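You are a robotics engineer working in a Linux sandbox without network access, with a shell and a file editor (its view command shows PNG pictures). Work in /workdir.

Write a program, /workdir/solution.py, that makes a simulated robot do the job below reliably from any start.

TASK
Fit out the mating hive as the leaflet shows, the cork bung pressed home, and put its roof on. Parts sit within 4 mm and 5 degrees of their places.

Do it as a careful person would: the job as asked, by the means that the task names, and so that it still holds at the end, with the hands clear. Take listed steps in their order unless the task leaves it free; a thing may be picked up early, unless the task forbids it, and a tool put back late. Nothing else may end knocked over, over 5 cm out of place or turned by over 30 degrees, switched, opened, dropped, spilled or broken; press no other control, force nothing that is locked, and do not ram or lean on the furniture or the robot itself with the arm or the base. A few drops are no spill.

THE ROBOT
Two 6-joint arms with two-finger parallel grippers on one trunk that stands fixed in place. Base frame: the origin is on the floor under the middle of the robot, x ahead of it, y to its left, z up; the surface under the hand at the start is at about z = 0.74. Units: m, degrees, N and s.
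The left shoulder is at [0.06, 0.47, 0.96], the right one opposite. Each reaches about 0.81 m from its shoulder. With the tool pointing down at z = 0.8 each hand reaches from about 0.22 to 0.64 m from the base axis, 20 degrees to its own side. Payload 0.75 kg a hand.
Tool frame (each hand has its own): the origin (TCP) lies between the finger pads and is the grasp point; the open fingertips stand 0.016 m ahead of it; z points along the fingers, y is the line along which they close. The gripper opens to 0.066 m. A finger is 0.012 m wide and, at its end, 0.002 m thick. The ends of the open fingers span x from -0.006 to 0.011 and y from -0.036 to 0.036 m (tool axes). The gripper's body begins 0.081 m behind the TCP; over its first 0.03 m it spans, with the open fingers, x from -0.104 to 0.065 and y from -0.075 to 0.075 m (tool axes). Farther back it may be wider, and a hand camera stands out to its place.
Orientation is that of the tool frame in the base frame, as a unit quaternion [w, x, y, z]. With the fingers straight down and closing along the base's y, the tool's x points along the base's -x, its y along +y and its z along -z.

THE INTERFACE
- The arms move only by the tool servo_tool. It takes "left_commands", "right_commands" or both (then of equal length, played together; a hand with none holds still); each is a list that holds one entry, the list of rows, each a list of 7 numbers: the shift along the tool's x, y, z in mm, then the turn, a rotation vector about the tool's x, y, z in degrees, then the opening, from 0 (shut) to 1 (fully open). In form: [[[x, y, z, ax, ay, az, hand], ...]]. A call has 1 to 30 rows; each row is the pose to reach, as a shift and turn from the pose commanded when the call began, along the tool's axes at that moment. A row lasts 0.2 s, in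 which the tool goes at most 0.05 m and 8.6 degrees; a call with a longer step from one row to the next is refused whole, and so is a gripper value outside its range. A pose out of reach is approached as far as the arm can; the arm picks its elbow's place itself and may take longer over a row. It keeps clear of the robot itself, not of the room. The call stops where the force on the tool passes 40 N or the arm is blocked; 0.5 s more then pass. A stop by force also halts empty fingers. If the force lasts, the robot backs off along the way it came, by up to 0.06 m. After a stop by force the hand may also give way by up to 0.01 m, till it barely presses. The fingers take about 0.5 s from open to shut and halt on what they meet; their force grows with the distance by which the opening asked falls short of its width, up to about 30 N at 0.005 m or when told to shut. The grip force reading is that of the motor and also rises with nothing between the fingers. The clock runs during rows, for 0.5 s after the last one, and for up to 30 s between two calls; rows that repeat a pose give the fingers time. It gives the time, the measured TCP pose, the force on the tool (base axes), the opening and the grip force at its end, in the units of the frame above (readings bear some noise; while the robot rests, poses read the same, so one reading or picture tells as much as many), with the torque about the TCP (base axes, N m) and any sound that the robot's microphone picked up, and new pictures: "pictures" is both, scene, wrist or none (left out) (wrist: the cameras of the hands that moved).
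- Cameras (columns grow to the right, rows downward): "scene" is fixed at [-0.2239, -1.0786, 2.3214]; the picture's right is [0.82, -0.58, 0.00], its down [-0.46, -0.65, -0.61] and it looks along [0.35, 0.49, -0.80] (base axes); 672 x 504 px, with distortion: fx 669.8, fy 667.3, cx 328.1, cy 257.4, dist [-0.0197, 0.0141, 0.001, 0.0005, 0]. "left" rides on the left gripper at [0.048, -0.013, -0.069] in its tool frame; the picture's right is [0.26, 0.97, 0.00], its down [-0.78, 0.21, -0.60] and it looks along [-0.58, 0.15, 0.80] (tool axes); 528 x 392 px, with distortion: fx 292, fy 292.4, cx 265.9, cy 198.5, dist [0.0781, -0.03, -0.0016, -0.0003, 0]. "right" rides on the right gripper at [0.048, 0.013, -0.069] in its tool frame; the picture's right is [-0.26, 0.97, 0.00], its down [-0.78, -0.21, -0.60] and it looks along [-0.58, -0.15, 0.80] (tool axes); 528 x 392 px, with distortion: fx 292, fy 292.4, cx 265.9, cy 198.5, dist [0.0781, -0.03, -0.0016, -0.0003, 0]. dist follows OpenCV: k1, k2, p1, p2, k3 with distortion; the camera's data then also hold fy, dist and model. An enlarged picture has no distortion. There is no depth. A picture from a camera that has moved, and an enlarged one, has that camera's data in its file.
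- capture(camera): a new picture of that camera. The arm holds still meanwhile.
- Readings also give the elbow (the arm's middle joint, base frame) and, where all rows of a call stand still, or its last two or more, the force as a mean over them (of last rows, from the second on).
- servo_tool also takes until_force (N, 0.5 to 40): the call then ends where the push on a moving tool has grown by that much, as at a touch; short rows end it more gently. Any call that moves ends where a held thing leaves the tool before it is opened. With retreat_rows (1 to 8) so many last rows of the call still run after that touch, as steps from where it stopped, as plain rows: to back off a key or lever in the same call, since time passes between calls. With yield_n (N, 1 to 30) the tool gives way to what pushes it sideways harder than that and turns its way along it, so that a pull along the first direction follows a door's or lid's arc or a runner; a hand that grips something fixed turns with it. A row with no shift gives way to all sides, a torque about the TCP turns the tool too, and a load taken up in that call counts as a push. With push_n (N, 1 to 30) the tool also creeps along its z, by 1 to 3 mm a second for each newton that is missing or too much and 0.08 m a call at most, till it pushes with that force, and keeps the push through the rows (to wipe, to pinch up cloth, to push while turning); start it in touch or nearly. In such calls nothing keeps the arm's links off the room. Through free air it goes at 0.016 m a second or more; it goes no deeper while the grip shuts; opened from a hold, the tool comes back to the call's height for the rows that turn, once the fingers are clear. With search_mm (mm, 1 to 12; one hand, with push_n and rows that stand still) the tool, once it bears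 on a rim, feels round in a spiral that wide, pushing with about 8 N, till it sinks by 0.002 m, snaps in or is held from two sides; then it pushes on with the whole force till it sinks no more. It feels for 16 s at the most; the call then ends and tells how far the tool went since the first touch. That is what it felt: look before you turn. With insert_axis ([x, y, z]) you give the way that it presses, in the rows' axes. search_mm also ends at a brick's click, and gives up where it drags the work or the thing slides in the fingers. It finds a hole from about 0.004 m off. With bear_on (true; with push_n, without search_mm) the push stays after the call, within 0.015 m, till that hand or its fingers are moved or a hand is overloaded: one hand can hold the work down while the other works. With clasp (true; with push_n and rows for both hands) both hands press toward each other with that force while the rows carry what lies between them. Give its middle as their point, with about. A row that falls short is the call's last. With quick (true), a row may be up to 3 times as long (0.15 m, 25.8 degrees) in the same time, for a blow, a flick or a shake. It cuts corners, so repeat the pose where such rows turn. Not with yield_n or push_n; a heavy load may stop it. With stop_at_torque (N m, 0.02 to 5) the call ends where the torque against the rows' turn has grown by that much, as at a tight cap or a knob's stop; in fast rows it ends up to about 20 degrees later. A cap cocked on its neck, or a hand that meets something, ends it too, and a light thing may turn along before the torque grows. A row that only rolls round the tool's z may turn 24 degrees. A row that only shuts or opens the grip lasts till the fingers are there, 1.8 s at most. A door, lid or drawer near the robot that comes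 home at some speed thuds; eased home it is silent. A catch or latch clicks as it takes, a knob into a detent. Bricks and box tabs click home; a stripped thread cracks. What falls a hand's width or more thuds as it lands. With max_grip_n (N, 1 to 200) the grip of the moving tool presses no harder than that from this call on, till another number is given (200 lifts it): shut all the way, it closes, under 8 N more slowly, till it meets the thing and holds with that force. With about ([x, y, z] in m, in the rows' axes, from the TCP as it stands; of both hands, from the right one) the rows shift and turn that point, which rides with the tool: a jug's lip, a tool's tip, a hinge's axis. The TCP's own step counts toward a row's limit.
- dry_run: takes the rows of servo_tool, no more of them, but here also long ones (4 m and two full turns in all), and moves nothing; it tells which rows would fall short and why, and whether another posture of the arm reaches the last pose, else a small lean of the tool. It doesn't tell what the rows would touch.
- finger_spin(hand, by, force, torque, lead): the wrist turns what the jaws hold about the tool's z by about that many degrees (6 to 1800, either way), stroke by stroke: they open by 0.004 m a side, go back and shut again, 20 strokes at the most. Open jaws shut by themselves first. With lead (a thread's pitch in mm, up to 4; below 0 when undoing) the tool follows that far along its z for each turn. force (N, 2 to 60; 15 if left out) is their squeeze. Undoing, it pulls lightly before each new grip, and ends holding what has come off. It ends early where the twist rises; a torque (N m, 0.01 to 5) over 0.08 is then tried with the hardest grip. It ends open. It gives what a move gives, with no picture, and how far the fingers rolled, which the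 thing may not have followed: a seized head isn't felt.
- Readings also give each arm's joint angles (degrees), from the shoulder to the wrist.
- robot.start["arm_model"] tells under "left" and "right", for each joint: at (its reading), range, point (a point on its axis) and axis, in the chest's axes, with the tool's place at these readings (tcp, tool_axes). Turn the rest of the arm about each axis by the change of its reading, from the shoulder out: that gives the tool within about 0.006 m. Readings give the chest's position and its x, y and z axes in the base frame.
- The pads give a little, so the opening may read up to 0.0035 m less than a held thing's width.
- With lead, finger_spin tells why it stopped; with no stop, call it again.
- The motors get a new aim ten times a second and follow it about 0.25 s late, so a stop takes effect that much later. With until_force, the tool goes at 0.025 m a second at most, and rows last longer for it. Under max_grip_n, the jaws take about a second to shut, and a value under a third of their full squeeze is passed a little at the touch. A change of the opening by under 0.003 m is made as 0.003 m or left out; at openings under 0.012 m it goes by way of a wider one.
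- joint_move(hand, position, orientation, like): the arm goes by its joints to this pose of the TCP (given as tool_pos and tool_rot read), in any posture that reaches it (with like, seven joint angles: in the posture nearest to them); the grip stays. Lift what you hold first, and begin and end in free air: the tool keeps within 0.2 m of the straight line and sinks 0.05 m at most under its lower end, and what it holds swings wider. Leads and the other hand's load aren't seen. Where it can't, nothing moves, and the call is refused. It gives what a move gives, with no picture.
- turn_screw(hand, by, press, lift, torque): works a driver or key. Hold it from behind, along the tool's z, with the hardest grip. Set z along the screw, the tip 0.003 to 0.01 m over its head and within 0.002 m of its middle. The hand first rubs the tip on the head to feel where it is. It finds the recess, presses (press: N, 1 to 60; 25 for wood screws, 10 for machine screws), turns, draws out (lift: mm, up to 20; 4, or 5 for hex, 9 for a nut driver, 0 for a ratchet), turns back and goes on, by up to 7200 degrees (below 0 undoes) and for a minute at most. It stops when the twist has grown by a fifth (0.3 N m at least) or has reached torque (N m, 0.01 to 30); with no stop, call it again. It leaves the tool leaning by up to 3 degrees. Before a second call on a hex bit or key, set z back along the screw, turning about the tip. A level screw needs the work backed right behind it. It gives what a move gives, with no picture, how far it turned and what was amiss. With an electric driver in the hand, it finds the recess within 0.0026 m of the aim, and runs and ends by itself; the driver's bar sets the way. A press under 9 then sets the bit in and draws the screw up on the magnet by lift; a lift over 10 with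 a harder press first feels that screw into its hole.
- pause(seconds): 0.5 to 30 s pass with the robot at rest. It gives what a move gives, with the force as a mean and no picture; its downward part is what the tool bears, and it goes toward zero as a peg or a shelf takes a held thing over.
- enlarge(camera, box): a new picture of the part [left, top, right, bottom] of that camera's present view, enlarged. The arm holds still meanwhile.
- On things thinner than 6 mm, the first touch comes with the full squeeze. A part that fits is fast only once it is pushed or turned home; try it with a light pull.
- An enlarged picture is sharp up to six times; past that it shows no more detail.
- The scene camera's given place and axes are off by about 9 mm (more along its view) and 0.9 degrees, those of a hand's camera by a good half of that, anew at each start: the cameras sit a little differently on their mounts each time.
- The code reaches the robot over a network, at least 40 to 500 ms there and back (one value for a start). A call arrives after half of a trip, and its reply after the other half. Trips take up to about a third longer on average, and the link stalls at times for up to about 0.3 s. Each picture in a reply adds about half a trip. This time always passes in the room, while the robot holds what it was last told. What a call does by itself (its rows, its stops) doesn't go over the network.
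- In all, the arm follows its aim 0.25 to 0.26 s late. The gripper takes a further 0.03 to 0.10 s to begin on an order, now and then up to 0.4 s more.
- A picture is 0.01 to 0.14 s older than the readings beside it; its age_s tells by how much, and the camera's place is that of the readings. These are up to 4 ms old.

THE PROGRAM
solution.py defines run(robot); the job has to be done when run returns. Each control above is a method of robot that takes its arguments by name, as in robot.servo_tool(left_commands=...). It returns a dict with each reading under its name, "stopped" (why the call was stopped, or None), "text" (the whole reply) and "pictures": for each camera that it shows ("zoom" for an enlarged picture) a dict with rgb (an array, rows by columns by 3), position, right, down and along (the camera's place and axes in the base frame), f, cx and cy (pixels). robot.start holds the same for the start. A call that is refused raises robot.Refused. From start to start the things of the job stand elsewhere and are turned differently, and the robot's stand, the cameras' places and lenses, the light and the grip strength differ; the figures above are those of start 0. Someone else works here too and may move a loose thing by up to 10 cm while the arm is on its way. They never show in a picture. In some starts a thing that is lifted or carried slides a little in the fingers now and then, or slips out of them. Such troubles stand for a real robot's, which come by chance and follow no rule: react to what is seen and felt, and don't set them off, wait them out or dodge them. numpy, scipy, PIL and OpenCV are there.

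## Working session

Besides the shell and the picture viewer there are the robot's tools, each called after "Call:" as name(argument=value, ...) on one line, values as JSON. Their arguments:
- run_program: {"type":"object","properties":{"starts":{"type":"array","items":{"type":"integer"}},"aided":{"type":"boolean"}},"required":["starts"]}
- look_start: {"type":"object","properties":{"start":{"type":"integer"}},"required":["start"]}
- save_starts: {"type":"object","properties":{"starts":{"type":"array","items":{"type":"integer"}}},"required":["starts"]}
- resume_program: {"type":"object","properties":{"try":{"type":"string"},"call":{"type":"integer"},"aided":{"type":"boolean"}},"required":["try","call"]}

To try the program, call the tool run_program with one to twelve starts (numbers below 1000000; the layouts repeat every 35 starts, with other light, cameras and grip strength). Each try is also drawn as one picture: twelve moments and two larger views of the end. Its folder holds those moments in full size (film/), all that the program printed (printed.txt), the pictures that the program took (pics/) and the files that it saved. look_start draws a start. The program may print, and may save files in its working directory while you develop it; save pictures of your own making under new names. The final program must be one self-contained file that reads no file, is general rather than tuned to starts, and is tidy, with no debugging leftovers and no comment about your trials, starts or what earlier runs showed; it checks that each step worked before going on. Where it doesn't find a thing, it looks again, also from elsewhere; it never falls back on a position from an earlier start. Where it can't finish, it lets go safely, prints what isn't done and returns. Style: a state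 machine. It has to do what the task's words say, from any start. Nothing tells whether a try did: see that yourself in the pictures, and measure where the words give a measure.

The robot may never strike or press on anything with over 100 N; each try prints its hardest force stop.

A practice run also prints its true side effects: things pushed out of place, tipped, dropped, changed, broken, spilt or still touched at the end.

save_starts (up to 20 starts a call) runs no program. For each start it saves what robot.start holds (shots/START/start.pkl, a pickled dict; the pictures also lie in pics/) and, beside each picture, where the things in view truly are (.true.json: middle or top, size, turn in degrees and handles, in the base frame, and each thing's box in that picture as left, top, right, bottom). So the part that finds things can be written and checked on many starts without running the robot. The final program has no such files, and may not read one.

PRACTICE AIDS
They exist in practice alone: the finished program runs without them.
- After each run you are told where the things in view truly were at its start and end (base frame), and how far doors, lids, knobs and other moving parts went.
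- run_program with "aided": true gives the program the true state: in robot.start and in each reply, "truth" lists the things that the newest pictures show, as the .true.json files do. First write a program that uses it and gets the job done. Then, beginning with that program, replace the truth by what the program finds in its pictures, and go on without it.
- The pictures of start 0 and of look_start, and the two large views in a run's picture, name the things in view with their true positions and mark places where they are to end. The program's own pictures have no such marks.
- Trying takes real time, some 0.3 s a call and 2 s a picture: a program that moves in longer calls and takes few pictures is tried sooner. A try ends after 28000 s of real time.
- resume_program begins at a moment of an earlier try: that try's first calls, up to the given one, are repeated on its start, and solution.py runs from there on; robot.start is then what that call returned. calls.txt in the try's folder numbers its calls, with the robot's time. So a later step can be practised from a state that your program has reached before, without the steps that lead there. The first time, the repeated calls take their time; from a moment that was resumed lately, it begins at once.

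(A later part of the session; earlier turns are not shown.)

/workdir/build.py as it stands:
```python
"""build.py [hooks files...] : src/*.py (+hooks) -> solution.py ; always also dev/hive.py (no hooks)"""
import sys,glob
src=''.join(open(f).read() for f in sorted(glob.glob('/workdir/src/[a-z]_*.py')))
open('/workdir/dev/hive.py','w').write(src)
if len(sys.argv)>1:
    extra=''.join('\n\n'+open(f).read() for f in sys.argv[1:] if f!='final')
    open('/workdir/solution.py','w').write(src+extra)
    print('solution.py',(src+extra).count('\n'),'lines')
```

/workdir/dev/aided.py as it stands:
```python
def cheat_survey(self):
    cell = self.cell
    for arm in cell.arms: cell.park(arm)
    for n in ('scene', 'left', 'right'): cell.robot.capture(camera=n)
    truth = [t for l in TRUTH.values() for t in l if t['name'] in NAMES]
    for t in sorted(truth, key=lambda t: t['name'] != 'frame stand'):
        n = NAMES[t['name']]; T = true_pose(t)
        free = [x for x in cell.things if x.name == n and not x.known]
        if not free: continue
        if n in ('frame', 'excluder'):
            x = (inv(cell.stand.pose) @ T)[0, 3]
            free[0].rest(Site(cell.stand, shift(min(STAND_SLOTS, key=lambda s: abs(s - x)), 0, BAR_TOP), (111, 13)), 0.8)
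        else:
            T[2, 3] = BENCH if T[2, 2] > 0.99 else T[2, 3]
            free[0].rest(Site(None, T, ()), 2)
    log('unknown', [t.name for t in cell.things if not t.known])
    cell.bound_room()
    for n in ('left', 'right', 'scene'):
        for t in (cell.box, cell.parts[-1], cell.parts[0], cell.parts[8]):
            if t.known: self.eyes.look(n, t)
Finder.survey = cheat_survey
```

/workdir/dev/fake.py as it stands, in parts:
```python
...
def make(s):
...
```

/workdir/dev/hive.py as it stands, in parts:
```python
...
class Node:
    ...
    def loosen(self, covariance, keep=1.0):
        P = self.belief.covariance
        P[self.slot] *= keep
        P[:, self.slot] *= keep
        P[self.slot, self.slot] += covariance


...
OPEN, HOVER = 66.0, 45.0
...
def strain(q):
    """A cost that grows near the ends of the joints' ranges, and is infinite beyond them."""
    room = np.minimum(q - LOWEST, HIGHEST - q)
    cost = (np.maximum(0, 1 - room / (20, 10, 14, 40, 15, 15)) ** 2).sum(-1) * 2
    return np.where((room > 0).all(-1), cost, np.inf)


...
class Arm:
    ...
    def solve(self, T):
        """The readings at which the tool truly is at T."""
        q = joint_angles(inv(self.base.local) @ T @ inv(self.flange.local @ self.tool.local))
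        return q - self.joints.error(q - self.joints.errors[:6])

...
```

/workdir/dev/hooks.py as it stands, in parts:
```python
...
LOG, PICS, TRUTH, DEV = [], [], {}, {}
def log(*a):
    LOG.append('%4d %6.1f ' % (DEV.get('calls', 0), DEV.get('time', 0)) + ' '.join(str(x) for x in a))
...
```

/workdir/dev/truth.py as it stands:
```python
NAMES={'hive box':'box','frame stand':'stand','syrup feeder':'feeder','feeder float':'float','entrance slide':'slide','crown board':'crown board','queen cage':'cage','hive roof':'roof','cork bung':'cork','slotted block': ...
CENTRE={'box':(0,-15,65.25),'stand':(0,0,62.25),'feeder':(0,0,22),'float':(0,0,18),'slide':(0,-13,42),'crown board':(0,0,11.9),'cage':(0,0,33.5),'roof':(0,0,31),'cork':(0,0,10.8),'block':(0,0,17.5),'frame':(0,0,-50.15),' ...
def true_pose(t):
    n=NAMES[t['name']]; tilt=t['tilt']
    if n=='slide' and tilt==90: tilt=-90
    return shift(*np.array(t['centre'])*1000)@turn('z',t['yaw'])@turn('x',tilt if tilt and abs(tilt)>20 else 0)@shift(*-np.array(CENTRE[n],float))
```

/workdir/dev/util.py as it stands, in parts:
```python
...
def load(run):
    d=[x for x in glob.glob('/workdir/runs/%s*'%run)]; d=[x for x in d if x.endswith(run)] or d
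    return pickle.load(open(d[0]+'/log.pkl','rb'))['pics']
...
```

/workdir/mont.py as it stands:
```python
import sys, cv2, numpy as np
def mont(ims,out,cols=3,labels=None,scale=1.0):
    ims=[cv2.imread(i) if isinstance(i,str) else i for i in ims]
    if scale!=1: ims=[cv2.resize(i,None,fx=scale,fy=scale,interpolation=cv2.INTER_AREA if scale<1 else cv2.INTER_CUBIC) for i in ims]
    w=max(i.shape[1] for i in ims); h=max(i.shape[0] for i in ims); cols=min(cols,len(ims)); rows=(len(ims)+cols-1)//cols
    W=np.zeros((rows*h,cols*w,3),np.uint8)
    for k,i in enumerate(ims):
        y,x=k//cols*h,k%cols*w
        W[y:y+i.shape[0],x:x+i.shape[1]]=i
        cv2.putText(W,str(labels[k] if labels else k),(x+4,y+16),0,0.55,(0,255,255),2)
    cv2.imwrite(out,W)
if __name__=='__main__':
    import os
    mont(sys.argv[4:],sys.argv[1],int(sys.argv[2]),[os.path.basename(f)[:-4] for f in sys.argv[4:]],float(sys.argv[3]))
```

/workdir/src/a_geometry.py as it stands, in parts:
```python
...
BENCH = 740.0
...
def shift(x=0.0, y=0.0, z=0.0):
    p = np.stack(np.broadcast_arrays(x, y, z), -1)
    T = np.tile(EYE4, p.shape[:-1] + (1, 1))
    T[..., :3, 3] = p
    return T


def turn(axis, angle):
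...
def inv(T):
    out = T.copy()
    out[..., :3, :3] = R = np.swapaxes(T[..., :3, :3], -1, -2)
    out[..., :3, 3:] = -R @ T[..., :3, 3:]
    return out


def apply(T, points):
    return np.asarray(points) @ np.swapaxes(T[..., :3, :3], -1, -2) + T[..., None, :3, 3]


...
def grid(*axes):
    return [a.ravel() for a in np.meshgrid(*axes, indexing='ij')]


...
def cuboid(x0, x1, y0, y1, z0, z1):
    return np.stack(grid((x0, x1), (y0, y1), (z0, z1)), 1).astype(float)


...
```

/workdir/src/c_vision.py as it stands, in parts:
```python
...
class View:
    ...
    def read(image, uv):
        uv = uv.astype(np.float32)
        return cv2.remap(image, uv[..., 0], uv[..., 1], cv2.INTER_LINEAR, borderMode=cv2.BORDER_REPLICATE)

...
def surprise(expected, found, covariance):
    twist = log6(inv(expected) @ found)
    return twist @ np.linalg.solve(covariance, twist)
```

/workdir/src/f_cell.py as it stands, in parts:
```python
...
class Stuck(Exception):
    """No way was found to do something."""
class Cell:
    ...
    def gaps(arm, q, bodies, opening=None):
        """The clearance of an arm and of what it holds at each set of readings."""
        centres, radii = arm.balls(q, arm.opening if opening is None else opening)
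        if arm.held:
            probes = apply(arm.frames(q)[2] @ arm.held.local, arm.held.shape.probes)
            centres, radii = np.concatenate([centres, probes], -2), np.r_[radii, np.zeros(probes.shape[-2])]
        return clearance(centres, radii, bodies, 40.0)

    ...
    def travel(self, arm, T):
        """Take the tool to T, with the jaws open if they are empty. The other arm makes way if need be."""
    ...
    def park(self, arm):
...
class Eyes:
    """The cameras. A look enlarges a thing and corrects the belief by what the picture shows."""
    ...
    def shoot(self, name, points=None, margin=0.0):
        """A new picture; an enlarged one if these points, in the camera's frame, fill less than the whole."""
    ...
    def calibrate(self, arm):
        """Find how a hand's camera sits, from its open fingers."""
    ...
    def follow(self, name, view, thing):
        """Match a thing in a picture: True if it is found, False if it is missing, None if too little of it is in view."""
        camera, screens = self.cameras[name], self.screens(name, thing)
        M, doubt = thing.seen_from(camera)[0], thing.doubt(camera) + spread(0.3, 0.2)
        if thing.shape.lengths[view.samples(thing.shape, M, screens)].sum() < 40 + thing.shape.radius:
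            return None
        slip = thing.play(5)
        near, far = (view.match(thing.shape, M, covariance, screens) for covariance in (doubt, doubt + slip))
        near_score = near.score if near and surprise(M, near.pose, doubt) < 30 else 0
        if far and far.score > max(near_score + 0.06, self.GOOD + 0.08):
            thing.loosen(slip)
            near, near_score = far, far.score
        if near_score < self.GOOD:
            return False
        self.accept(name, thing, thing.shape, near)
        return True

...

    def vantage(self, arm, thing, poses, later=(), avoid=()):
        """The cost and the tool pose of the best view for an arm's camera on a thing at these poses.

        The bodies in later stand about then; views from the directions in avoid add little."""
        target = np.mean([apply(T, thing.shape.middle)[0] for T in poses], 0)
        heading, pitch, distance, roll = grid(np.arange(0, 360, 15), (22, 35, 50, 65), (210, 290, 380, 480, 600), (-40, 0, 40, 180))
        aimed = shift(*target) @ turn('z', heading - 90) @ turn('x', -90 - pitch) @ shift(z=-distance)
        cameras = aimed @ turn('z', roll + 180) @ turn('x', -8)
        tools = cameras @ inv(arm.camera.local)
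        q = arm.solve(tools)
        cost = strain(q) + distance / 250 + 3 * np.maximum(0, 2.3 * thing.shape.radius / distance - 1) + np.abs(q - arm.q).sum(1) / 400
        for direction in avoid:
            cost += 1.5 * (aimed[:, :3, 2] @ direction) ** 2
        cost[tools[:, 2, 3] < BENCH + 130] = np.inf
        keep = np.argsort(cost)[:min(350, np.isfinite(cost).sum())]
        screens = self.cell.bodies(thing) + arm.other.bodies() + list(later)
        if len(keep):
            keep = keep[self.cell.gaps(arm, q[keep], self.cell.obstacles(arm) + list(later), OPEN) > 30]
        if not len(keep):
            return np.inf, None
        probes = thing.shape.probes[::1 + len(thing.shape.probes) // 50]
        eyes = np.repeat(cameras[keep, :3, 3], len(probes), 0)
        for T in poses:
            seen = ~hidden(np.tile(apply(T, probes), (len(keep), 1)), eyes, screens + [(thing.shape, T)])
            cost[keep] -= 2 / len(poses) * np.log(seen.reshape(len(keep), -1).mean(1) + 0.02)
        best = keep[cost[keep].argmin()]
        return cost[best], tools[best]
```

View /workdir/start0/pics/000_scene.png

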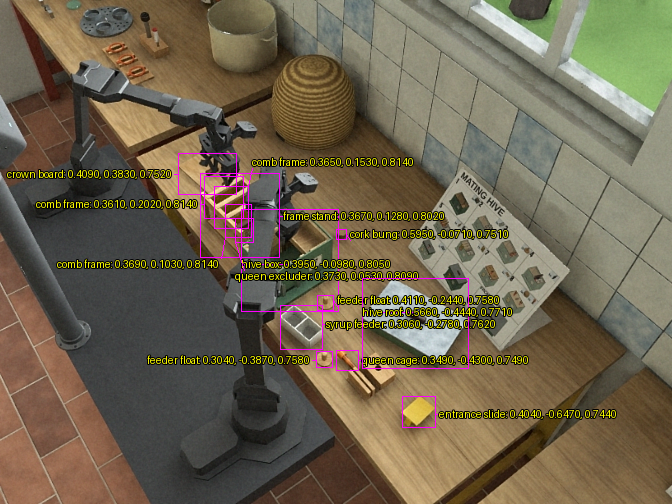

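```bash
cd /workdir && cat > /tmp/e.py <<'EOF'
s=open('/workdir/src/f_cell.py').read()
s=s.replace('''    def vantage(self, arm''','''    def overlook(self, arm, point, distance, heading=0):
        """Bring an arm's camera high over a point, to look down on it as steeply as the arm allows."""
        ahead = np.degrees(np.arctan2(*(point - arm.shoulder[:3, 3])[1::-1])) + heading
        swerve, pitch, scale, roll = grid((-40, -20, 0, 20, 40), (84, 76, 68, 60, 50, 40), (0.85, 1, 1.2), (-30, 0, 30))
        aimed = shift(*point) @ turn('z', ahead + swerve - 90) @ turn('x', -90 - pitch) @ shift(z=-distance * scale)
        tools = aimed @ turn('z', roll + 15 * arm.sign) @ turn('x', -10) @ inv(arm.camera.local)
        q = arm.solve(tools)
        cost = strain(q) + (90 - pitch) / 12 + np.abs(swerve) / 60 + np.abs(roll) / 60 + 4 * np.abs(scale - 1)
        cost[(tools[:, 2, 3] < BENCH + 170) | (self.cell.gaps(arm, q, self.cell.room, OPEN) < 30)] = np.inf
        if np.isinf(cost.min()):
            raise Stuck(f'the {arm.side} arm cannot look there')
        self.cell.travel(arm, tools[cost.argmin()])

    def vantage(self, arm''')
s=s.replace('''        near_score = near.score if near and surprise(M, near.pose, doubt) < 30 else 0
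        if far and far.score > max(near_score + 0.06, self.GOOD + 0.08):
            thing.loosen(slip)
            near, near_score = far, far.score
        if near_score < self.GOOD:
            return False
''','''        if near and (near.score < self.GOOD or surprise(M, near.pose, doubt) > 30):
            near = None
        if far and far.score > self.GOOD + 0.08:
            if not near or far.evidence > near.evidence + min(0.15, 0.06 + surprise(M, far.pose, doubt) / 1500):
                thing.loosen(slip)
                near = far
        if not near:
            return False
''')
open('/workdir/src/f_cell.py','w').write(s)
EOF
python3 /tmp/e.py && cat > dev/x_collect.py <<'EOF'
def collect(job):
    cell, eyes = job.cell, job.eyes; data = DEV['data'] = []
    for arm in cell.arms: eyes.calibrate(arm)
    def keep(name, view, tag):
        data.append(dict(camera=name, tag=tag, jpg=cv2.imencode('.jpg', np.ascontiguousarray(view.rgb[..., ::-1]).astype(np.uint8), [1, 96])[1], focal=view.focal, centre=view.centre, q=[a.q for a in cell.arms], C=eyes.cameras[name].pose, truth=DEV.get('truth')))
    left, right = cell.arms
    for arm, y in ((right, -620), (left, 130), (left, 400), (right, -370), (right, -120)):
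        eyes.overlook(arm, np.array([480, y, BENCH]), 420)
        keep(arm.side, eyes.shoot(arm.side), ('full', y))
        for x in (380, 620):
            keep(arm.side, eyes.shoot(arm.side, apply(inv(arm.camera.pose), cuboid(x - 130, x + 130, y - 150, y + 150, BENCH, BENCH + 30))), ('tile', y, x))
    for arm in cell.arms: cell.park(arm)
    keep('scene', eyes.shoot('scene'), ('full', 0))
    data.append(dict(mounts=[a.camera.local for a in cell.arms], start={k: v for k, v in cell.robot.start.items()}))
DEV['main'] = collect
EOF
python3 build.py dev/truth.py dev/hooks.py dev/aided.py dev/x_collect.py && cd dev && python3 - <<'EOF'
from fake import *
cell=make(0); eyes=Eyes(cell)
def tr(arm,T):
    C=T@arm.camera.local; print(arm.side,arm.solve(T),C[:3,3],C[:3,2],C[:3,1],T[:3,3])
cell.travel=tr
left,right=cell.arms
for arm, y in ((right, -620), (left, 130), (left, 400), (right, -370), (right, -120)): eyes.overlook(arm,np.array([480,y,BENCH]),420)
EOF
```

```text
solution.py 1614 lines
right [-24.82 -12.01 106.88  11.4   54.44 140.6 ] [ 438.65 -605.24 1157.7 ] [-0.08 -0.02 -1.  ] [-0.99  0.08  0.07] [ 433.69 -607.51 1071.55]
left [ -35.12    5.82   86.38  -10.41   56.88 -142.58] [ 445.87  157.62 1157.7 ] [-0.02  0.08 -1.  ] [-0.59  0.8   0.07] [ 445.05  162.06 1072.06]
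left [  -3.99  -15.69  110.27  -11.7    54.84 -140.12] [ 436.69  407.21 1157.7 ] [-0.06  0.05 -1.  ] [-0.91  0.41  0.07] [ 433.79  410.68 1072.06]
right [  7.95 -14.68 109.44  11.54  54.59 140.31] [ 437.29 -380.16 1157.7 ] [-0.05 -0.06 -1.  ] [-0.88 -0.47  0.07] [ 434.37 -384.77 1071.55]
right [ 35.93   6.93  85.03  10.23  57.04 142.82] [ 446.27 -148.1  1157.7 ] [-0.02 -0.08 -1.  ] [-0.58 -0.81  0.07] [ 445.7  -153.52 1071.55]
```

Call:
run_program(starts=[35,36,38,40,41,42,44,45,48,49,52,54], aided=true)

```text
start 35: the program ran to its end; ended at 36 s after 26 calls; force stops 0; side effects: none; picture: runs/012_start35/film.png
truly, at the start (base frame, m): hive box middle [0.395, -0.098, 0.805], turned 3.0 degrees; comb frame middle [0.361, 0.202, 0.814], turned -85.0 degrees; comb frame middle [0.365, 0.153, 0.814], turned -85.0 degrees; comb frame middle [0.369, 0.103, 0.814], turned -85.0 degrees; queen excluder middle [0.373, 0.053, 0.809], turned -85.0 degrees; syrup feeder middle [0.306, -0.278, 0.762], turned 10.0 degrees; feeder float middle [0.304, -0.387, 0.758], turned 133.0 degrees; feeder float middle [0.411, -0.244, 0.758], turned -104.0 degrees; entrance slide middle [0.404, -0.647, 0.744], turned -79.0 degrees; crown board middle [0.409, 0.383, 0.752], turned -83.0 degrees; queen cage middle [0.349, -0.43, 0.749], turned 4.0 degrees; hive roof middle [0.566, -0.444, 0.771], turned -70.0 degrees; cork bung middle [0.595, -0.071, 0.751], turned 36.0 degrees; frame stand middle [0.367, 0.128, 0.802], turned -85.0 degrees; slotted block middle [0.367, -0.503, 0.757], turned -88.0 degrees
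truly, at the end (base frame, m): hive box middle [0.395, -0.098, 0.805], turned 3.0 degrees; comb frame middle [0.361, 0.202, 0.814], turned -85.0 degrees; comb frame middle [0.365, 0.153, 0.814], turned -85.0 degrees; comb frame middle [0.369, 0.103, 0.814], turned -85.0 degrees; queen excluder middle [0.373, 0.053, 0.809], turned -85.0 degrees; syrup feeder middle [0.306, -0.278, 0.762], turned 10.0 degrees; feeder float middle [0.304, -0.387, 0.758], turned 133.0 degrees; feeder float middle [0.411, -0.244, 0.758], turned -104.0 degrees; entrance slide middle [0.404, -0.647, 0.744], turned -79.0 degrees; crown board middle [0.409, 0.383, 0.752], turned -83.0 degrees; queen cage middle [0.349, -0.43, 0.749], turned 4.0 degrees; hive roof middle [0.566, -0.444, 0.771], turned -70.0 degrees; cork bung middle [0.595, -0.071, 0.751], turned 36.0 degrees; slotted block middle [0.367, -0.503, 0.757], turned -88.0 degrees
fitted 0 calls 26 cpu 2

start 36: the program ran to its end; ended at 39 s after 26 calls; force stops 0; side effects: none; picture: runs/012_start36/film.png
truly, at the start (base frame, m): hive box middle [0.55, -0.149, 0.805], turned 175.0 degrees; comb frame middle [0.501, 0.163, 0.814], turned -113.0 degrees; comb frame middle [0.482, 0.117, 0.814], turned -113.0 degrees; comb frame middle [0.463, 0.071, 0.814], turned -113.0 degrees; queen excluder middle [0.444, 0.025, 0.809], turned -113.0 degrees; syrup feeder middle [0.354, -0.18, 0.762], turned -180.0 degrees; feeder float middle [0.453, -0.607, 0.758], turned -138.0 degrees; feeder float middle [0.47, -0.358, 0.758], turned -96.0 degrees; entrance slide middle [0.348, -0.371, 0.744], turned 168.0 degrees; crown board middle [0.52, 0.398, 0.752], turned 60.0 degrees; queen cage middle [0.525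, -0.498, 0.773], turned 161.0 degrees; hive roof middle [0.65, -0.437, 0.771], turned -86.0 degrees; cork bung middle [0.336, 0.02, 0.751], turned 8.0 degrees; frame stand middle [0.472, 0.094, 0.802], turned -113.0 degrees
truly, at the end (base frame, m): hive box middle [0.55, -0.149, 0.805], turned 175.0 degrees; comb frame middle [0.501, 0.163, 0.814], turned -113.0 degrees; comb frame middle [0.482, 0.117, 0.814], turned -113.0 degrees; comb frame middle [0.463, 0.071, 0.814], turned -113.0 degrees; queen excluder middle [0.444, 0.025, 0.809], turned -113.0 degrees; syrup feeder middle [0.354, -0.18, 0.762], turned -180.0 degrees; feeder float middle [0.453, -0.607, 0.758], turned -138.0 degrees; feeder float middle [0.47, -0.358, 0.758], turned -96.0 degrees; entrance slide middle [0.348, -0.371, 0.744], turned 168.0 degrees; crown board middle [0.52, 0.398, 0.752], turned 60.0 degrees; queen cage middle [0.525, -0.498, 0.773], turned 161.0 degrees; hive roof middle [0.65, -0.437, 0.771], turned -86.0 degrees; cork bung middle [0.336, 0.02, 0.751], turned 8.0 degrees; slotted block middle [0.405, -0.505, 0.757], turned -90.0 degrees
fitted 0 calls 26 cpu 2

start 38: the program ran to its end; ended at 33 s after 26 calls; force stops 0; side effects: none; picture: runs/012_start38/film.png
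truly, at the start (base frame, m): hive box middle [0.48, -0.016, 0.805], turned -88.0 degrees; comb frame middle [0.481, 0.292, 0.814], turned -92.0 degrees; comb frame middle [0.479, 0.242, 0.814], turned -92.0 degrees; comb frame middle [0.477, 0.192, 0.814], turned -92.0 degrees; queen excluder middle [0.475, 0.142, 0.809], turned -92.0 degrees; syrup feeder middle [0.321, -0.117, 0.762], turned -176.0 degrees; feeder float middle [0.472, -0.235, 0.758], turned -99.0 degrees; feeder float middle [0.373, -0.291, 0.758], turned -109.0 degrees; entrance slide middle [0.406, -0.365, 0.765], turned 5.0 degrees; crown board middle [0.452, 0.439, 0.752], turned -10.0 degrees; queen cage middle [0.638, -0.102, 0.773], turned 44.0 degrees; hive roof middle [0.617, -0.454, 0.771], turned -116.0 degrees; cork bung middle [0.584, -0.209, 0.751], turned -44.0 degrees; frame stand middle [0.478, 0.217, 0.802], turned -92.0 degrees; slotted block middle [0.372, -0.404, 0.757], turned -87.0 degrees
truly, at the end (base frame, m): hive box middle [0.48, -0.016, 0.805], turned -88.0 degrees; comb frame middle [0.481, 0.292, 0.814], turned -92.0 degrees; comb frame middle [0.479, 0.242, 0.814], turned -92.0 degrees; comb frame middle [0.477, 0.192, 0.814], turned -92.0 degrees; queen excluder middle [0.475, 0.142, 0.809], turned -92.0 degrees; syrup feeder middle [0.321, -0.117, 0.762], turned -176.0 degrees; feeder float middle [0.472, -0.235, 0.758], turned -99.0 degrees; feeder float middle [0.373, -0.291, 0.758], turned -109.0 degrees; entrance slide middle [0.406, -0.365, 0.765], turned 5.0 degrees; crown board middle [0.452, 0.439, 0.752], turned -10.0 degrees; queen cage middle [0.638, -0.102, 0.773], turned 44.0 degrees; hive roof middle [0.617, -0.454, 0.771], turned -116.0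 degrees; cork bung middle [0.584, -0.209, 0.751], turned -44.0 degrees; slotted block middle [0.372, -0.404, 0.757], turned -87.0 degrees
fitted 0 calls 26 cpu 2

start 40: the program ran to its end; ended at 33 s after 26 calls; force stops 0; side effects: none; picture: runs/012_start40/film.png
truly, at the start (base frame, m): hive box middle [0.425, -0.165, 0.805], turned -90.0 degrees; comb frame middle [0.488, 0.164, 0.814], turned -81.0 degrees; comb frame middle [0.496, 0.114, 0.814], turned -81.0 degrees; comb frame middle [0.503, 0.065, 0.814], turned -81.0 degrees; queen excluder middle [0.51, 0.015, 0.809], turned -81.0 degrees; syrup feeder middle [0.367, -0.339, 0.762], turned -116.0 degrees; feeder float middle [0.311, -0.434, 0.758], turned -83.0 degrees; feeder float middle [0.521, -0.385, 0.758], turned -101.0 degrees; entrance slide middle [0.626, -0.327, 0.744], turned -150.0 degrees; crown board middle [0.546, 0.326, 0.752], turned 160.0 degrees; queen cage middle [0.379, -0.455, 0.773], turned -64.0 degrees; hive roof middle [0.614, -0.596, 0.771], turned 95.0 degrees; cork bung middle [0.551, -0.204, 0.751], turned -135.0 degrees; frame stand middle [0.499, 0.09, 0.802], turned -81.0 degrees
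truly, at the end (base frame, m): hive box middle [0.425, -0.165, 0.805], turned -90.0 degrees; comb frame middle [0.488, 0.164, 0.814], turned -81.0 degrees; comb frame middle [0.496, 0.114, 0.814], turned -81.0 degrees; comb frame middle [0.503, 0.065, 0.814], turned -81.0 degrees; queen excluder middle [0.51, 0.015, 0.809], turned -81.0 degrees; syrup feeder middle [0.367, -0.339, 0.762], turned -116.0 degrees; feeder float middle [0.311, -0.434, 0.758], turned -83.0 degrees; feeder float middle [0.521, -0.385, 0.758], turned -101.0 degrees; entrance slide middle [0.626, -0.327, 0.744], turned -150.0 degrees; crown board middle [0.546, 0.326, 0.752], turned 160.0 degrees; queen cage middle [0.379, -0.455, 0.773], turned -64.0 degrees; hive roof middle [0.614, -0.596, 0.771], turned 95.0 degrees; cork bung middle [0.551, -0.204, 0.751], turned -135.0 degrees; slotted block middle [0.355, -0.555, 0.757], turned -90.0 degrees
fitted 0 calls 26 cpu 2

start 41: the program ran to its end; ended at 34 s after 26 calls; force stops 0; side effects: none; picture: runs/012_start41/film.png
truly, at the start (base frame, m): hive box middle [0.445, -0.17, 0.805], turned -90.0 degrees; comb frame middle [0.458, 0.156, 0.814], turned -80.0 degrees; comb frame middle [0.467, 0.107, 0.814], turned -80.0 degrees; comb frame middle [0.476, 0.058, 0.814], turned -80.0 degrees; queen excluder middle [0.485, 0.009, 0.809], turned -80.0 degrees; syrup feeder middle [0.431, -0.706, 0.762], turned -64.0 degrees; feeder float middle [0.296, -0.13, 0.758], turned 39.0 degrees; feeder float middle [0.637, -0.18, 0.758], turned -134.0 degrees; entrance slide middle [0.36, -0.385, 0.744], turned 142.0 degrees; crown board middle [0.56, 0.37, 0.752], turned -116.0 degrees; queen cage middle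 [0.287, -0.242, 0.773], turned 104.0 degrees; hive roof middle [0.573, -0.471, 0.771], turned 78.0 degrees; cork bung middle [0.28, -0.325, 0.751], turned -49.0 degrees; frame stand middle [0.471, 0.082, 0.802], turned -80.0 degrees
truly, at the end (base frame, m): hive box middle [0.445, -0.17, 0.805], turned -90.0 degrees; comb frame middle [0.458, 0.156, 0.814], turned -80.0 degrees; comb frame middle [0.467, 0.107, 0.814], turned -80.0 degrees; comb frame middle [0.476, 0.058, 0.814], turned -80.0 degrees; queen excluder middle [0.485, 0.009, 0.809], turned -80.0 degrees; syrup feeder middle [0.431, -0.706, 0.762], turned -64.0 degrees; feeder float middle [0.296, -0.13, 0.758], turned 39.0 degrees; feeder float middle [0.637, -0.18, 0.758], turned -134.0 degrees; entrance slide middle [0.36, -0.385, 0.744], turned 142.0 degrees; crown board middle [0.56, 0.37, 0.752], turned -116.0 degrees; queen cage middle [0.287, -0.242, 0.773], turned 104.0 degrees; hive roof middle [0.573, -0.471, 0.771], turned 78.0 degrees; cork bung middle [0.28, -0.325, 0.751], turned -49.0 degrees; slotted block middle [0.355, -0.555, 0.757], turned -90.0 degrees
fitted 0 calls 26 cpu 3

start 42: the program ran to its end; ended at 43 s after 26 calls; force stops 0; side effects: none; picture: runs/012_start42/film.png
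truly, at the start (base frame, m): hive box middle [0.617, -0.294, 0.805], turned 65.0 degrees; comb frame middle [0.465, 0.067, 0.814], turned -67.0 degrees; comb frame middle [0.485, 0.021, 0.814], turned -67.0 degrees; comb frame middle [0.505, -0.025, 0.814], turned -67.0 degrees; queen excluder middle [0.524, -0.071, 0.809], turned -67.0 degrees; syrup feeder middle [0.391, -0.47, 0.762], turned 55.0 degrees; feeder float middle [0.451, -0.242, 0.758], turned -165.0 degrees; feeder float middle [0.412, -0.767, 0.758], turned -75.0 degrees; entrance slide middle [0.317, -0.664, 0.744], turned -158.0 degrees; crown board middle [0.508, 0.299, 0.752], turned -7.0 degrees; queen cage middle [0.407, -0.564, 0.749], turned 6.0 degrees; hive roof middle [0.621, -0.666, 0.771], turned 166.0 degrees; cork bung middle [0.383, -0.156, 0.751], turned -89.0 degrees; frame stand middle [0.495, -0.002, 0.802], turned -67.0 degrees
truly, at the end (base frame, m): hive box middle [0.617, -0.294, 0.805], turned 65.0 degrees; comb frame middle [0.465, 0.067, 0.814], turned -67.0 degrees; comb frame middle [0.485, 0.021, 0.814], turned -67.0 degrees; comb frame middle [0.505, -0.025, 0.814], turned -67.0 degrees; queen excluder middle [0.524, -0.071, 0.809], turned -67.0 degrees; syrup feeder middle [0.391, -0.47, 0.762], turned 55.0 degrees; feeder float middle [0.451, -0.242, 0.758], turned -165.0 degrees; feeder float middle [0.412, -0.767, 0.758], turned -75.0 degrees; entrance slide middle [0.317, -0.664, 0.744], turned -158.0 degrees; crown board middle [0.508, 0.299, 0.752], turned -7.0 degrees; queen cage middle [0.407, -0.564, 0.749], turned 6.0 degrees; hive roof middle [0.621, -0.666, 0.771], turned 166.0 degrees; cork bung middle [0.383, -0.156, 0.751], turned -89.0 degrees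; slotted block middle [0.411, -0.644, 0.757], turned -86.0 degrees
fitted 0 calls 26 cpu 2

start 44: the program ran to its end; ended at 36 s after 26 calls; force stops 0; side effects: none; picture: runs/012_start44/film.png
truly, at the start (base frame, m): hive box middle [0.591, -0.192, 0.805], turned 179.0 degrees; comb frame middle [0.421, 0.159, 0.814], turned -59.0 degrees; comb frame middle [0.447, 0.116, 0.814], turned -59.0 degrees; comb frame middle [0.473, 0.073, 0.814], turned -59.0 degrees; queen excluder middle [0.499, 0.031, 0.809], turned -59.0 degrees; syrup feeder middle [0.38, -0.411, 0.762], turned -89.0 degrees; feeder float middle [0.414, -0.177, 0.758], turned -145.0 degrees; feeder float middle [0.434, -0.275, 0.758], turned 69.0 degrees; entrance slide middle [0.319, -0.539, 0.744], turned 177.0 degrees; crown board middle [0.513, 0.371, 0.752], turned -16.0 degrees; queen cage middle [0.407, -0.66, 0.773], turned -89.0 degrees; hive roof middle [0.62, -0.49, 0.771], turned -147.0 degrees; cork bung middle [0.543, -0.317, 0.751], turned 37.0 degrees; frame stand middle [0.46, 0.095, 0.802], turned -59.0 degrees; slotted block middle [0.405, -0.555, 0.757], turned -90.0 degrees
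truly, at the end (base frame, m): hive box middle [0.591, -0.192, 0.805], turned 179.0 degrees; comb frame middle [0.421, 0.159, 0.814], turned -59.0 degrees; comb frame middle [0.447, 0.116, 0.814], turned -59.0 degrees; comb frame middle [0.473, 0.073, 0.814], turned -59.0 degrees; queen excluder middle [0.499, 0.031, 0.809], turned -59.0 degrees; syrup feeder middle [0.38, -0.411, 0.762], turned -89.0 degrees; feeder float middle [0.414, -0.177, 0.758], turned -145.0 degrees; feeder float middle [0.434, -0.275, 0.758], turned 69.0 degrees; entrance slide middle [0.319, -0.539, 0.744], turned 177.0 degrees; crown board middle [0.513, 0.371, 0.752], turned -16.0 degrees; queen cage middle [0.407, -0.66, 0.773], turned -89.0 degrees; hive roof middle [0.62, -0.49, 0.771], turned -147.0 degrees; cork bung middle [0.543, -0.317, 0.751], turned 37.0 degrees; slotted block middle [0.405, -0.555, 0.757], turned -90.0 degrees
fitted 0 calls 26 cpu 2

start 45: the program ran to its end; ended at 35 s after 26 calls; force stops 0; side effects: none; picture: runs/012_start45/film.png
truly, at the start (base frame, m): hive box middle [0.607, -0.073, 0.805], turned 6.0 degrees; comb frame middle [0.504, 0.227, 0.814], turned -113.0 degrees; comb frame middle [0.484, 0.181, 0.814], turned -113.0 degrees; comb frame middle [0.465, 0.135, 0.814], turned -113.0 degrees; queen excluder middle [0.445, 0.089, 0.809], turned -113.0 degrees; syrup feeder middle [0.38, -0.219, 0.762], turned -84.0 degrees; feeder float middle [0.286, -0.301, 0.758], turned -87.0 degrees; feeder float middle [0.392, -0.302, 0.758], turned -80.0 degrees; entrance slide middle [0.419, -0.435, 0.744], turned 21.0 degrees; crown board middle [0.378, 0.421, 0.752], turned -157.0 degrees; queen cage middle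 [0.603, -0.223, 0.773], turned 54.0 degrees; hive roof middle [0.591, -0.468, 0.771], turned 81.0 degrees; cork bung middle [0.355, -0.13, 0.751], turned -45.0 degrees; frame stand middle [0.474, 0.158, 0.802], turned -113.0 degrees; slotted block middle [0.329, -0.469, 0.757], turned -103.0 degrees
truly, at the end (base frame, m): hive box middle [0.607, -0.073, 0.805], turned 6.0 degrees; comb frame middle [0.504, 0.227, 0.814], turned -113.0 degrees; comb frame middle [0.484, 0.181, 0.814], turned -113.0 degrees; comb frame middle [0.465, 0.135, 0.814], turned -113.0 degrees; queen excluder middle [0.445, 0.089, 0.809], turned -113.0 degrees; syrup feeder middle [0.38, -0.219, 0.762], turned -84.0 degrees; feeder float middle [0.286, -0.301, 0.758], turned -87.0 degrees; feeder float middle [0.392, -0.302, 0.758], turned -80.0 degrees; entrance slide middle [0.419, -0.435, 0.744], turned 21.0 degrees; crown board middle [0.378, 0.421, 0.752], turned -157.0 degrees; queen cage middle [0.603, -0.223, 0.773], turned 54.0 degrees; hive roof middle [0.591, -0.468, 0.771], turned 81.0 degrees; cork bung middle [0.355, -0.13, 0.751], turned -45.0 degrees; slotted block middle [0.329, -0.469, 0.757], turned -103.0 degrees
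fitted 0 calls 26 cpu 2

start 48: the program ran to its end; ended at 34 s after 26 calls; force stops 0; side effects: none; picture: runs/012_start48/film.png
truly, at the start (base frame, m): hive box middle [0.561, -0.024, 0.805], turned 101.0 degrees; comb frame middle [0.392, 0.307, 0.814], turned -110.0 degrees; comb frame middle [0.375, 0.259, 0.814], turned -110.0 degrees; comb frame middle [0.358, 0.212, 0.814], turned -110.0 degrees; queen excluder middle [0.342, 0.165, 0.809], turned -110.0 degrees; syrup feeder middle [0.341, -0.234, 0.762], turned -91.0 degrees; feeder float middle [0.327, -0.31, 0.758], turned -77.0 degrees; feeder float middle [0.533, -0.218, 0.758], turned -55.0 degrees; entrance slide middle [0.334, -0.094, 0.744], turned -76.0 degrees; crown board middle [0.51, 0.527, 0.752], turned 47.0 degrees; queen cage middle [0.289, -0.491, 0.773], turned 135.0 degrees; hive roof middle [0.566, -0.385, 0.771], turned -170.0 degrees; cork bung middle [0.324, 0.052, 0.751], turned -1.0 degrees; frame stand middle [0.367, 0.236, 0.802], turned -110.0 degrees; slotted block middle [0.355, -0.405, 0.757], turned -90.0 degrees
truly, at the end (base frame, m): hive box middle [0.561, -0.024, 0.805], turned 101.0 degrees; comb frame middle [0.392, 0.307, 0.814], turned -110.0 degrees; comb frame middle [0.375, 0.259, 0.814], turned -110.0 degrees; comb frame middle [0.358, 0.212, 0.814], turned -110.0 degrees; queen excluder middle [0.342, 0.165, 0.809], turned -110.0 degrees; syrup feeder middle [0.341, -0.234, 0.762], turned -91.0 degrees; feeder float middle [0.327, -0.31, 0.758], turned -77.0 degrees; feeder float middle [0.533, -0.218, 0.758], turned -55.0 degrees; entrance slide middle [0.334, -0.094, 0.744], turned -76.0 degrees; crown board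 middle [0.51, 0.527, 0.752], turned 47.0 degrees; queen cage middle [0.289, -0.491, 0.773], turned 135.0 degrees; hive roof middle [0.566, -0.385, 0.771], turned -170.0 degrees; cork bung middle [0.324, 0.052, 0.751], turned -1.0 degrees; slotted block middle [0.355, -0.405, 0.757], turned -90.0 degrees
fitted 0 calls 26 cpu 2

start 49: the program ran to its end; ended at 36 s after 26 calls; force stops 0; side effects: none; picture: runs/012_start49/film.png
truly, at the start (base frame, m): hive box middle [0.57, -0.132, 0.805], turned -4.0 degrees; comb frame middle [0.512, 0.168, 0.814], turned -98.0 degrees; comb frame middle [0.505, 0.118, 0.814], turned -98.0 degrees; comb frame middle [0.498, 0.069, 0.814], turned -98.0 degrees; queen excluder middle [0.491, 0.019, 0.809], turned -98.0 degrees; syrup feeder middle [0.417, -0.34, 0.762], turned 81.0 degrees; feeder float middle [0.306, -0.385, 0.758], turned 113.0 degrees; feeder float middle [0.398, -0.061, 0.758], turned -84.0 degrees; entrance slide middle [0.321, -0.486, 0.744], turned 174.0 degrees; crown board middle [0.495, 0.355, 0.752], turned -82.0 degrees; queen cage middle [0.397, -0.627, 0.773], turned 74.0 degrees; hive roof middle [0.627, -0.387, 0.771], turned 118.0 degrees; cork bung middle [0.448, -0.263, 0.751], turned 128.0 degrees; frame stand middle [0.501, 0.093, 0.802], turned -98.0 degrees; slotted block middle [0.405, -0.505, 0.757], turned -90.0 degrees
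truly, at the end (base frame, m): hive box middle [0.57, -0.132, 0.805], turned -4.0 degrees; comb frame middle [0.512, 0.168, 0.814], turned -98.0 degrees; comb frame middle [0.505, 0.118, 0.814], turned -98.0 degrees; comb frame middle [0.498, 0.069, 0.814], turned -98.0 degrees; queen excluder middle [0.491, 0.019, 0.809], turned -98.0 degrees; syrup feeder middle [0.417, -0.34, 0.762], turned 81.0 degrees; feeder float middle [0.306, -0.385, 0.758], turned 113.0 degrees; feeder float middle [0.398, -0.061, 0.758], turned -84.0 degrees; entrance slide middle [0.321, -0.486, 0.744], turned 174.0 degrees; crown board middle [0.495, 0.355, 0.752], turned -82.0 degrees; queen cage middle [0.397, -0.627, 0.773], turned 74.0 degrees; hive roof middle [0.627, -0.387, 0.771], turned 118.0 degrees; cork bung middle [0.448, -0.263, 0.751], turned 128.0 degrees; slotted block middle [0.405, -0.505, 0.757], turned -90.0 degrees
fitted 0 calls 26 cpu 2

start 52: the program ran to its end; ended at 33 s after 26 calls; force stops 0; side effects: none; picture: runs/012_start52/film.png
truly, at the start (base frame, m): hive box middle [0.544, -0.06, 0.805], turned 163.0 degrees; comb frame middle [0.402, 0.332, 0.814], turned -97.0 degrees; comb frame middle [0.396, 0.282, 0.814], turned -97.0 degrees; comb frame middle [0.39, 0.233, 0.814], turned -97.0 degrees; queen excluder middle [0.384, 0.183, 0.809], turned -97.0 degrees; syrup feeder middle [0.326, -0.159, 0.762], turned 31.0 degrees; feeder float middle [0.361, -0.289, 0.758], turned 136.0 degrees; feeder float middle [0.309, -0.497, 0.758], turned 125.0 degrees; entrance slide middle [0.3, -0.391, 0.764], turned 89.0 degrees; crown board middle [0.542, 0.494, 0.752], turned -169.0 degrees; queen cage middle [0.465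, -0.519, 0.773], turned 20.0 degrees; hive roof middle [0.582, -0.315, 0.771], turned 178.0 degrees; cork bung middle [0.535, 0.141, 0.751], turned 104.0 degrees; frame stand middle [0.393, 0.257, 0.802], turned -97.0 degrees; slotted block middle [0.34, -0.397, 0.757], turned -91.0 degrees
truly, at the end (base frame, m): hive box middle [0.544, -0.06, 0.805], turned 163.0 degrees; comb frame middle [0.402, 0.332, 0.814], turned -97.0 degrees; comb frame middle [0.396, 0.282, 0.814], turned -97.0 degrees; comb frame middle [0.39, 0.233, 0.814], turned -97.0 degrees; queen excluder middle [0.384, 0.183, 0.809], turned -97.0 degrees; syrup feeder middle [0.326, -0.159, 0.762], turned 31.0 degrees; feeder float middle [0.361, -0.289, 0.758], turned 136.0 degrees; feeder float middle [0.309, -0.497, 0.758], turned 125.0 degrees; entrance slide middle [0.3, -0.391, 0.764], turned 89.0 degrees; crown board middle [0.542, 0.494, 0.752], turned -169.0 degrees; queen cage middle [0.465, -0.519, 0.773], turned 20.0 degrees; hive roof middle [0.582, -0.315, 0.771], turned 178.0 degrees; cork bung middle [0.535, 0.141, 0.751], turned 104.0 degrees; slotted block middle [0.34, -0.397, 0.757], turned -91.0 degrees; frame stand middle [0.393, 0.257, 0.802], turned -97.0 degrees
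fitted 0 calls 26 cpu 2

start 54: the program ran to its end; ended at 40 s after 26 calls; force stops 0; side effects: none; picture: runs/012_start54/film.png
truly, at the start (base frame, m): hive box middle [0.529, -0.025, 0.805], turned 3.0 degrees; comb frame middle [0.559, 0.267, 0.814], turned -86.0 degrees; comb frame middle [0.563, 0.217, 0.814], turned -86.0 degrees; comb frame middle [0.567, 0.168, 0.814], turned -86.0 degrees; queen excluder middle [0.57, 0.118, 0.809], turned -86.0 degrees; syrup feeder middle [0.359, -0.232, 0.762], turned -22.0 degrees; feeder float middle [0.39, -0.549, 0.758], turned 4.0 degrees; feeder float middle [0.457, -0.287, 0.758], turned -93.0 degrees; entrance slide middle [0.569, -0.443, 0.744], turned 77.0 degrees; crown board middle [0.515, 0.421, 0.752], turned 17.0 degrees; queen cage middle [0.449, -0.518, 0.773], turned 109.0 degrees; hive roof middle [0.624, -0.299, 0.771], turned -175.0 degrees; cork bung middle [0.343, -0.059, 0.751], turned -134.0 degrees; frame stand middle [0.565, 0.193, 0.802], turned -86.0 degrees
truly, at the end (base frame, m): hive box middle [0.529, -0.025, 0.805], turned 3.0 degrees; comb frame middle [0.559, 0.267, 0.814], turned -86.0 degrees; comb frame middle [0.563, 0.217, 0.814], turned -86.0 degrees; comb frame middle [0.567, 0.168, 0.814], turned -86.0 degrees; queen excluder middle [0.57, 0.118, 0.809], turned -86.0 degrees; syrup feeder middle [0.359, -0.232, 0.762], turned -22.0 degrees; feeder float middle [0.39, -0.549, 0.758], turned 4.0 degrees; feeder float middle [0.457, -0.287, 0.758], turned -93.0 degrees; entrance slide middle [0.569, -0.443, 0.744], turned 77.0 degrees; crown board middle [0.515, 0.421, 0.752], turned 17.0 degrees; queen cage middle [0.449, -0.518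, 0.773], turned 109.0 degrees; hive roof middle [0.624, -0.299, 0.771], turned -175.0 degrees; cork bung middle [0.343, -0.059, 0.751], turned -134.0 degrees; slotted block middle [0.405, -0.405, 0.757], turned -90.0 degrees
fitted 0 calls 26 cpu 2
```

```bash
cd /workdir
cd dev && python3 - <<'EOF'
from util import *
ims=[];lab=[]
for s in (38,42,54):
    D=pickle.load(open(f'/workdir/runs/012_start{s}/log.pkl','rb'))['data']
    for k in (0,9,12,3):
        ims.append(cv2.resize(cv2.imdecode(D[k]['jpg'],1),(480,356))); lab.append('%d %s'%(s,D[k]['tag']))
mont(ims,'/workdir/pics/a.png',4,lab)
EOF
```

```text
(no output)
```

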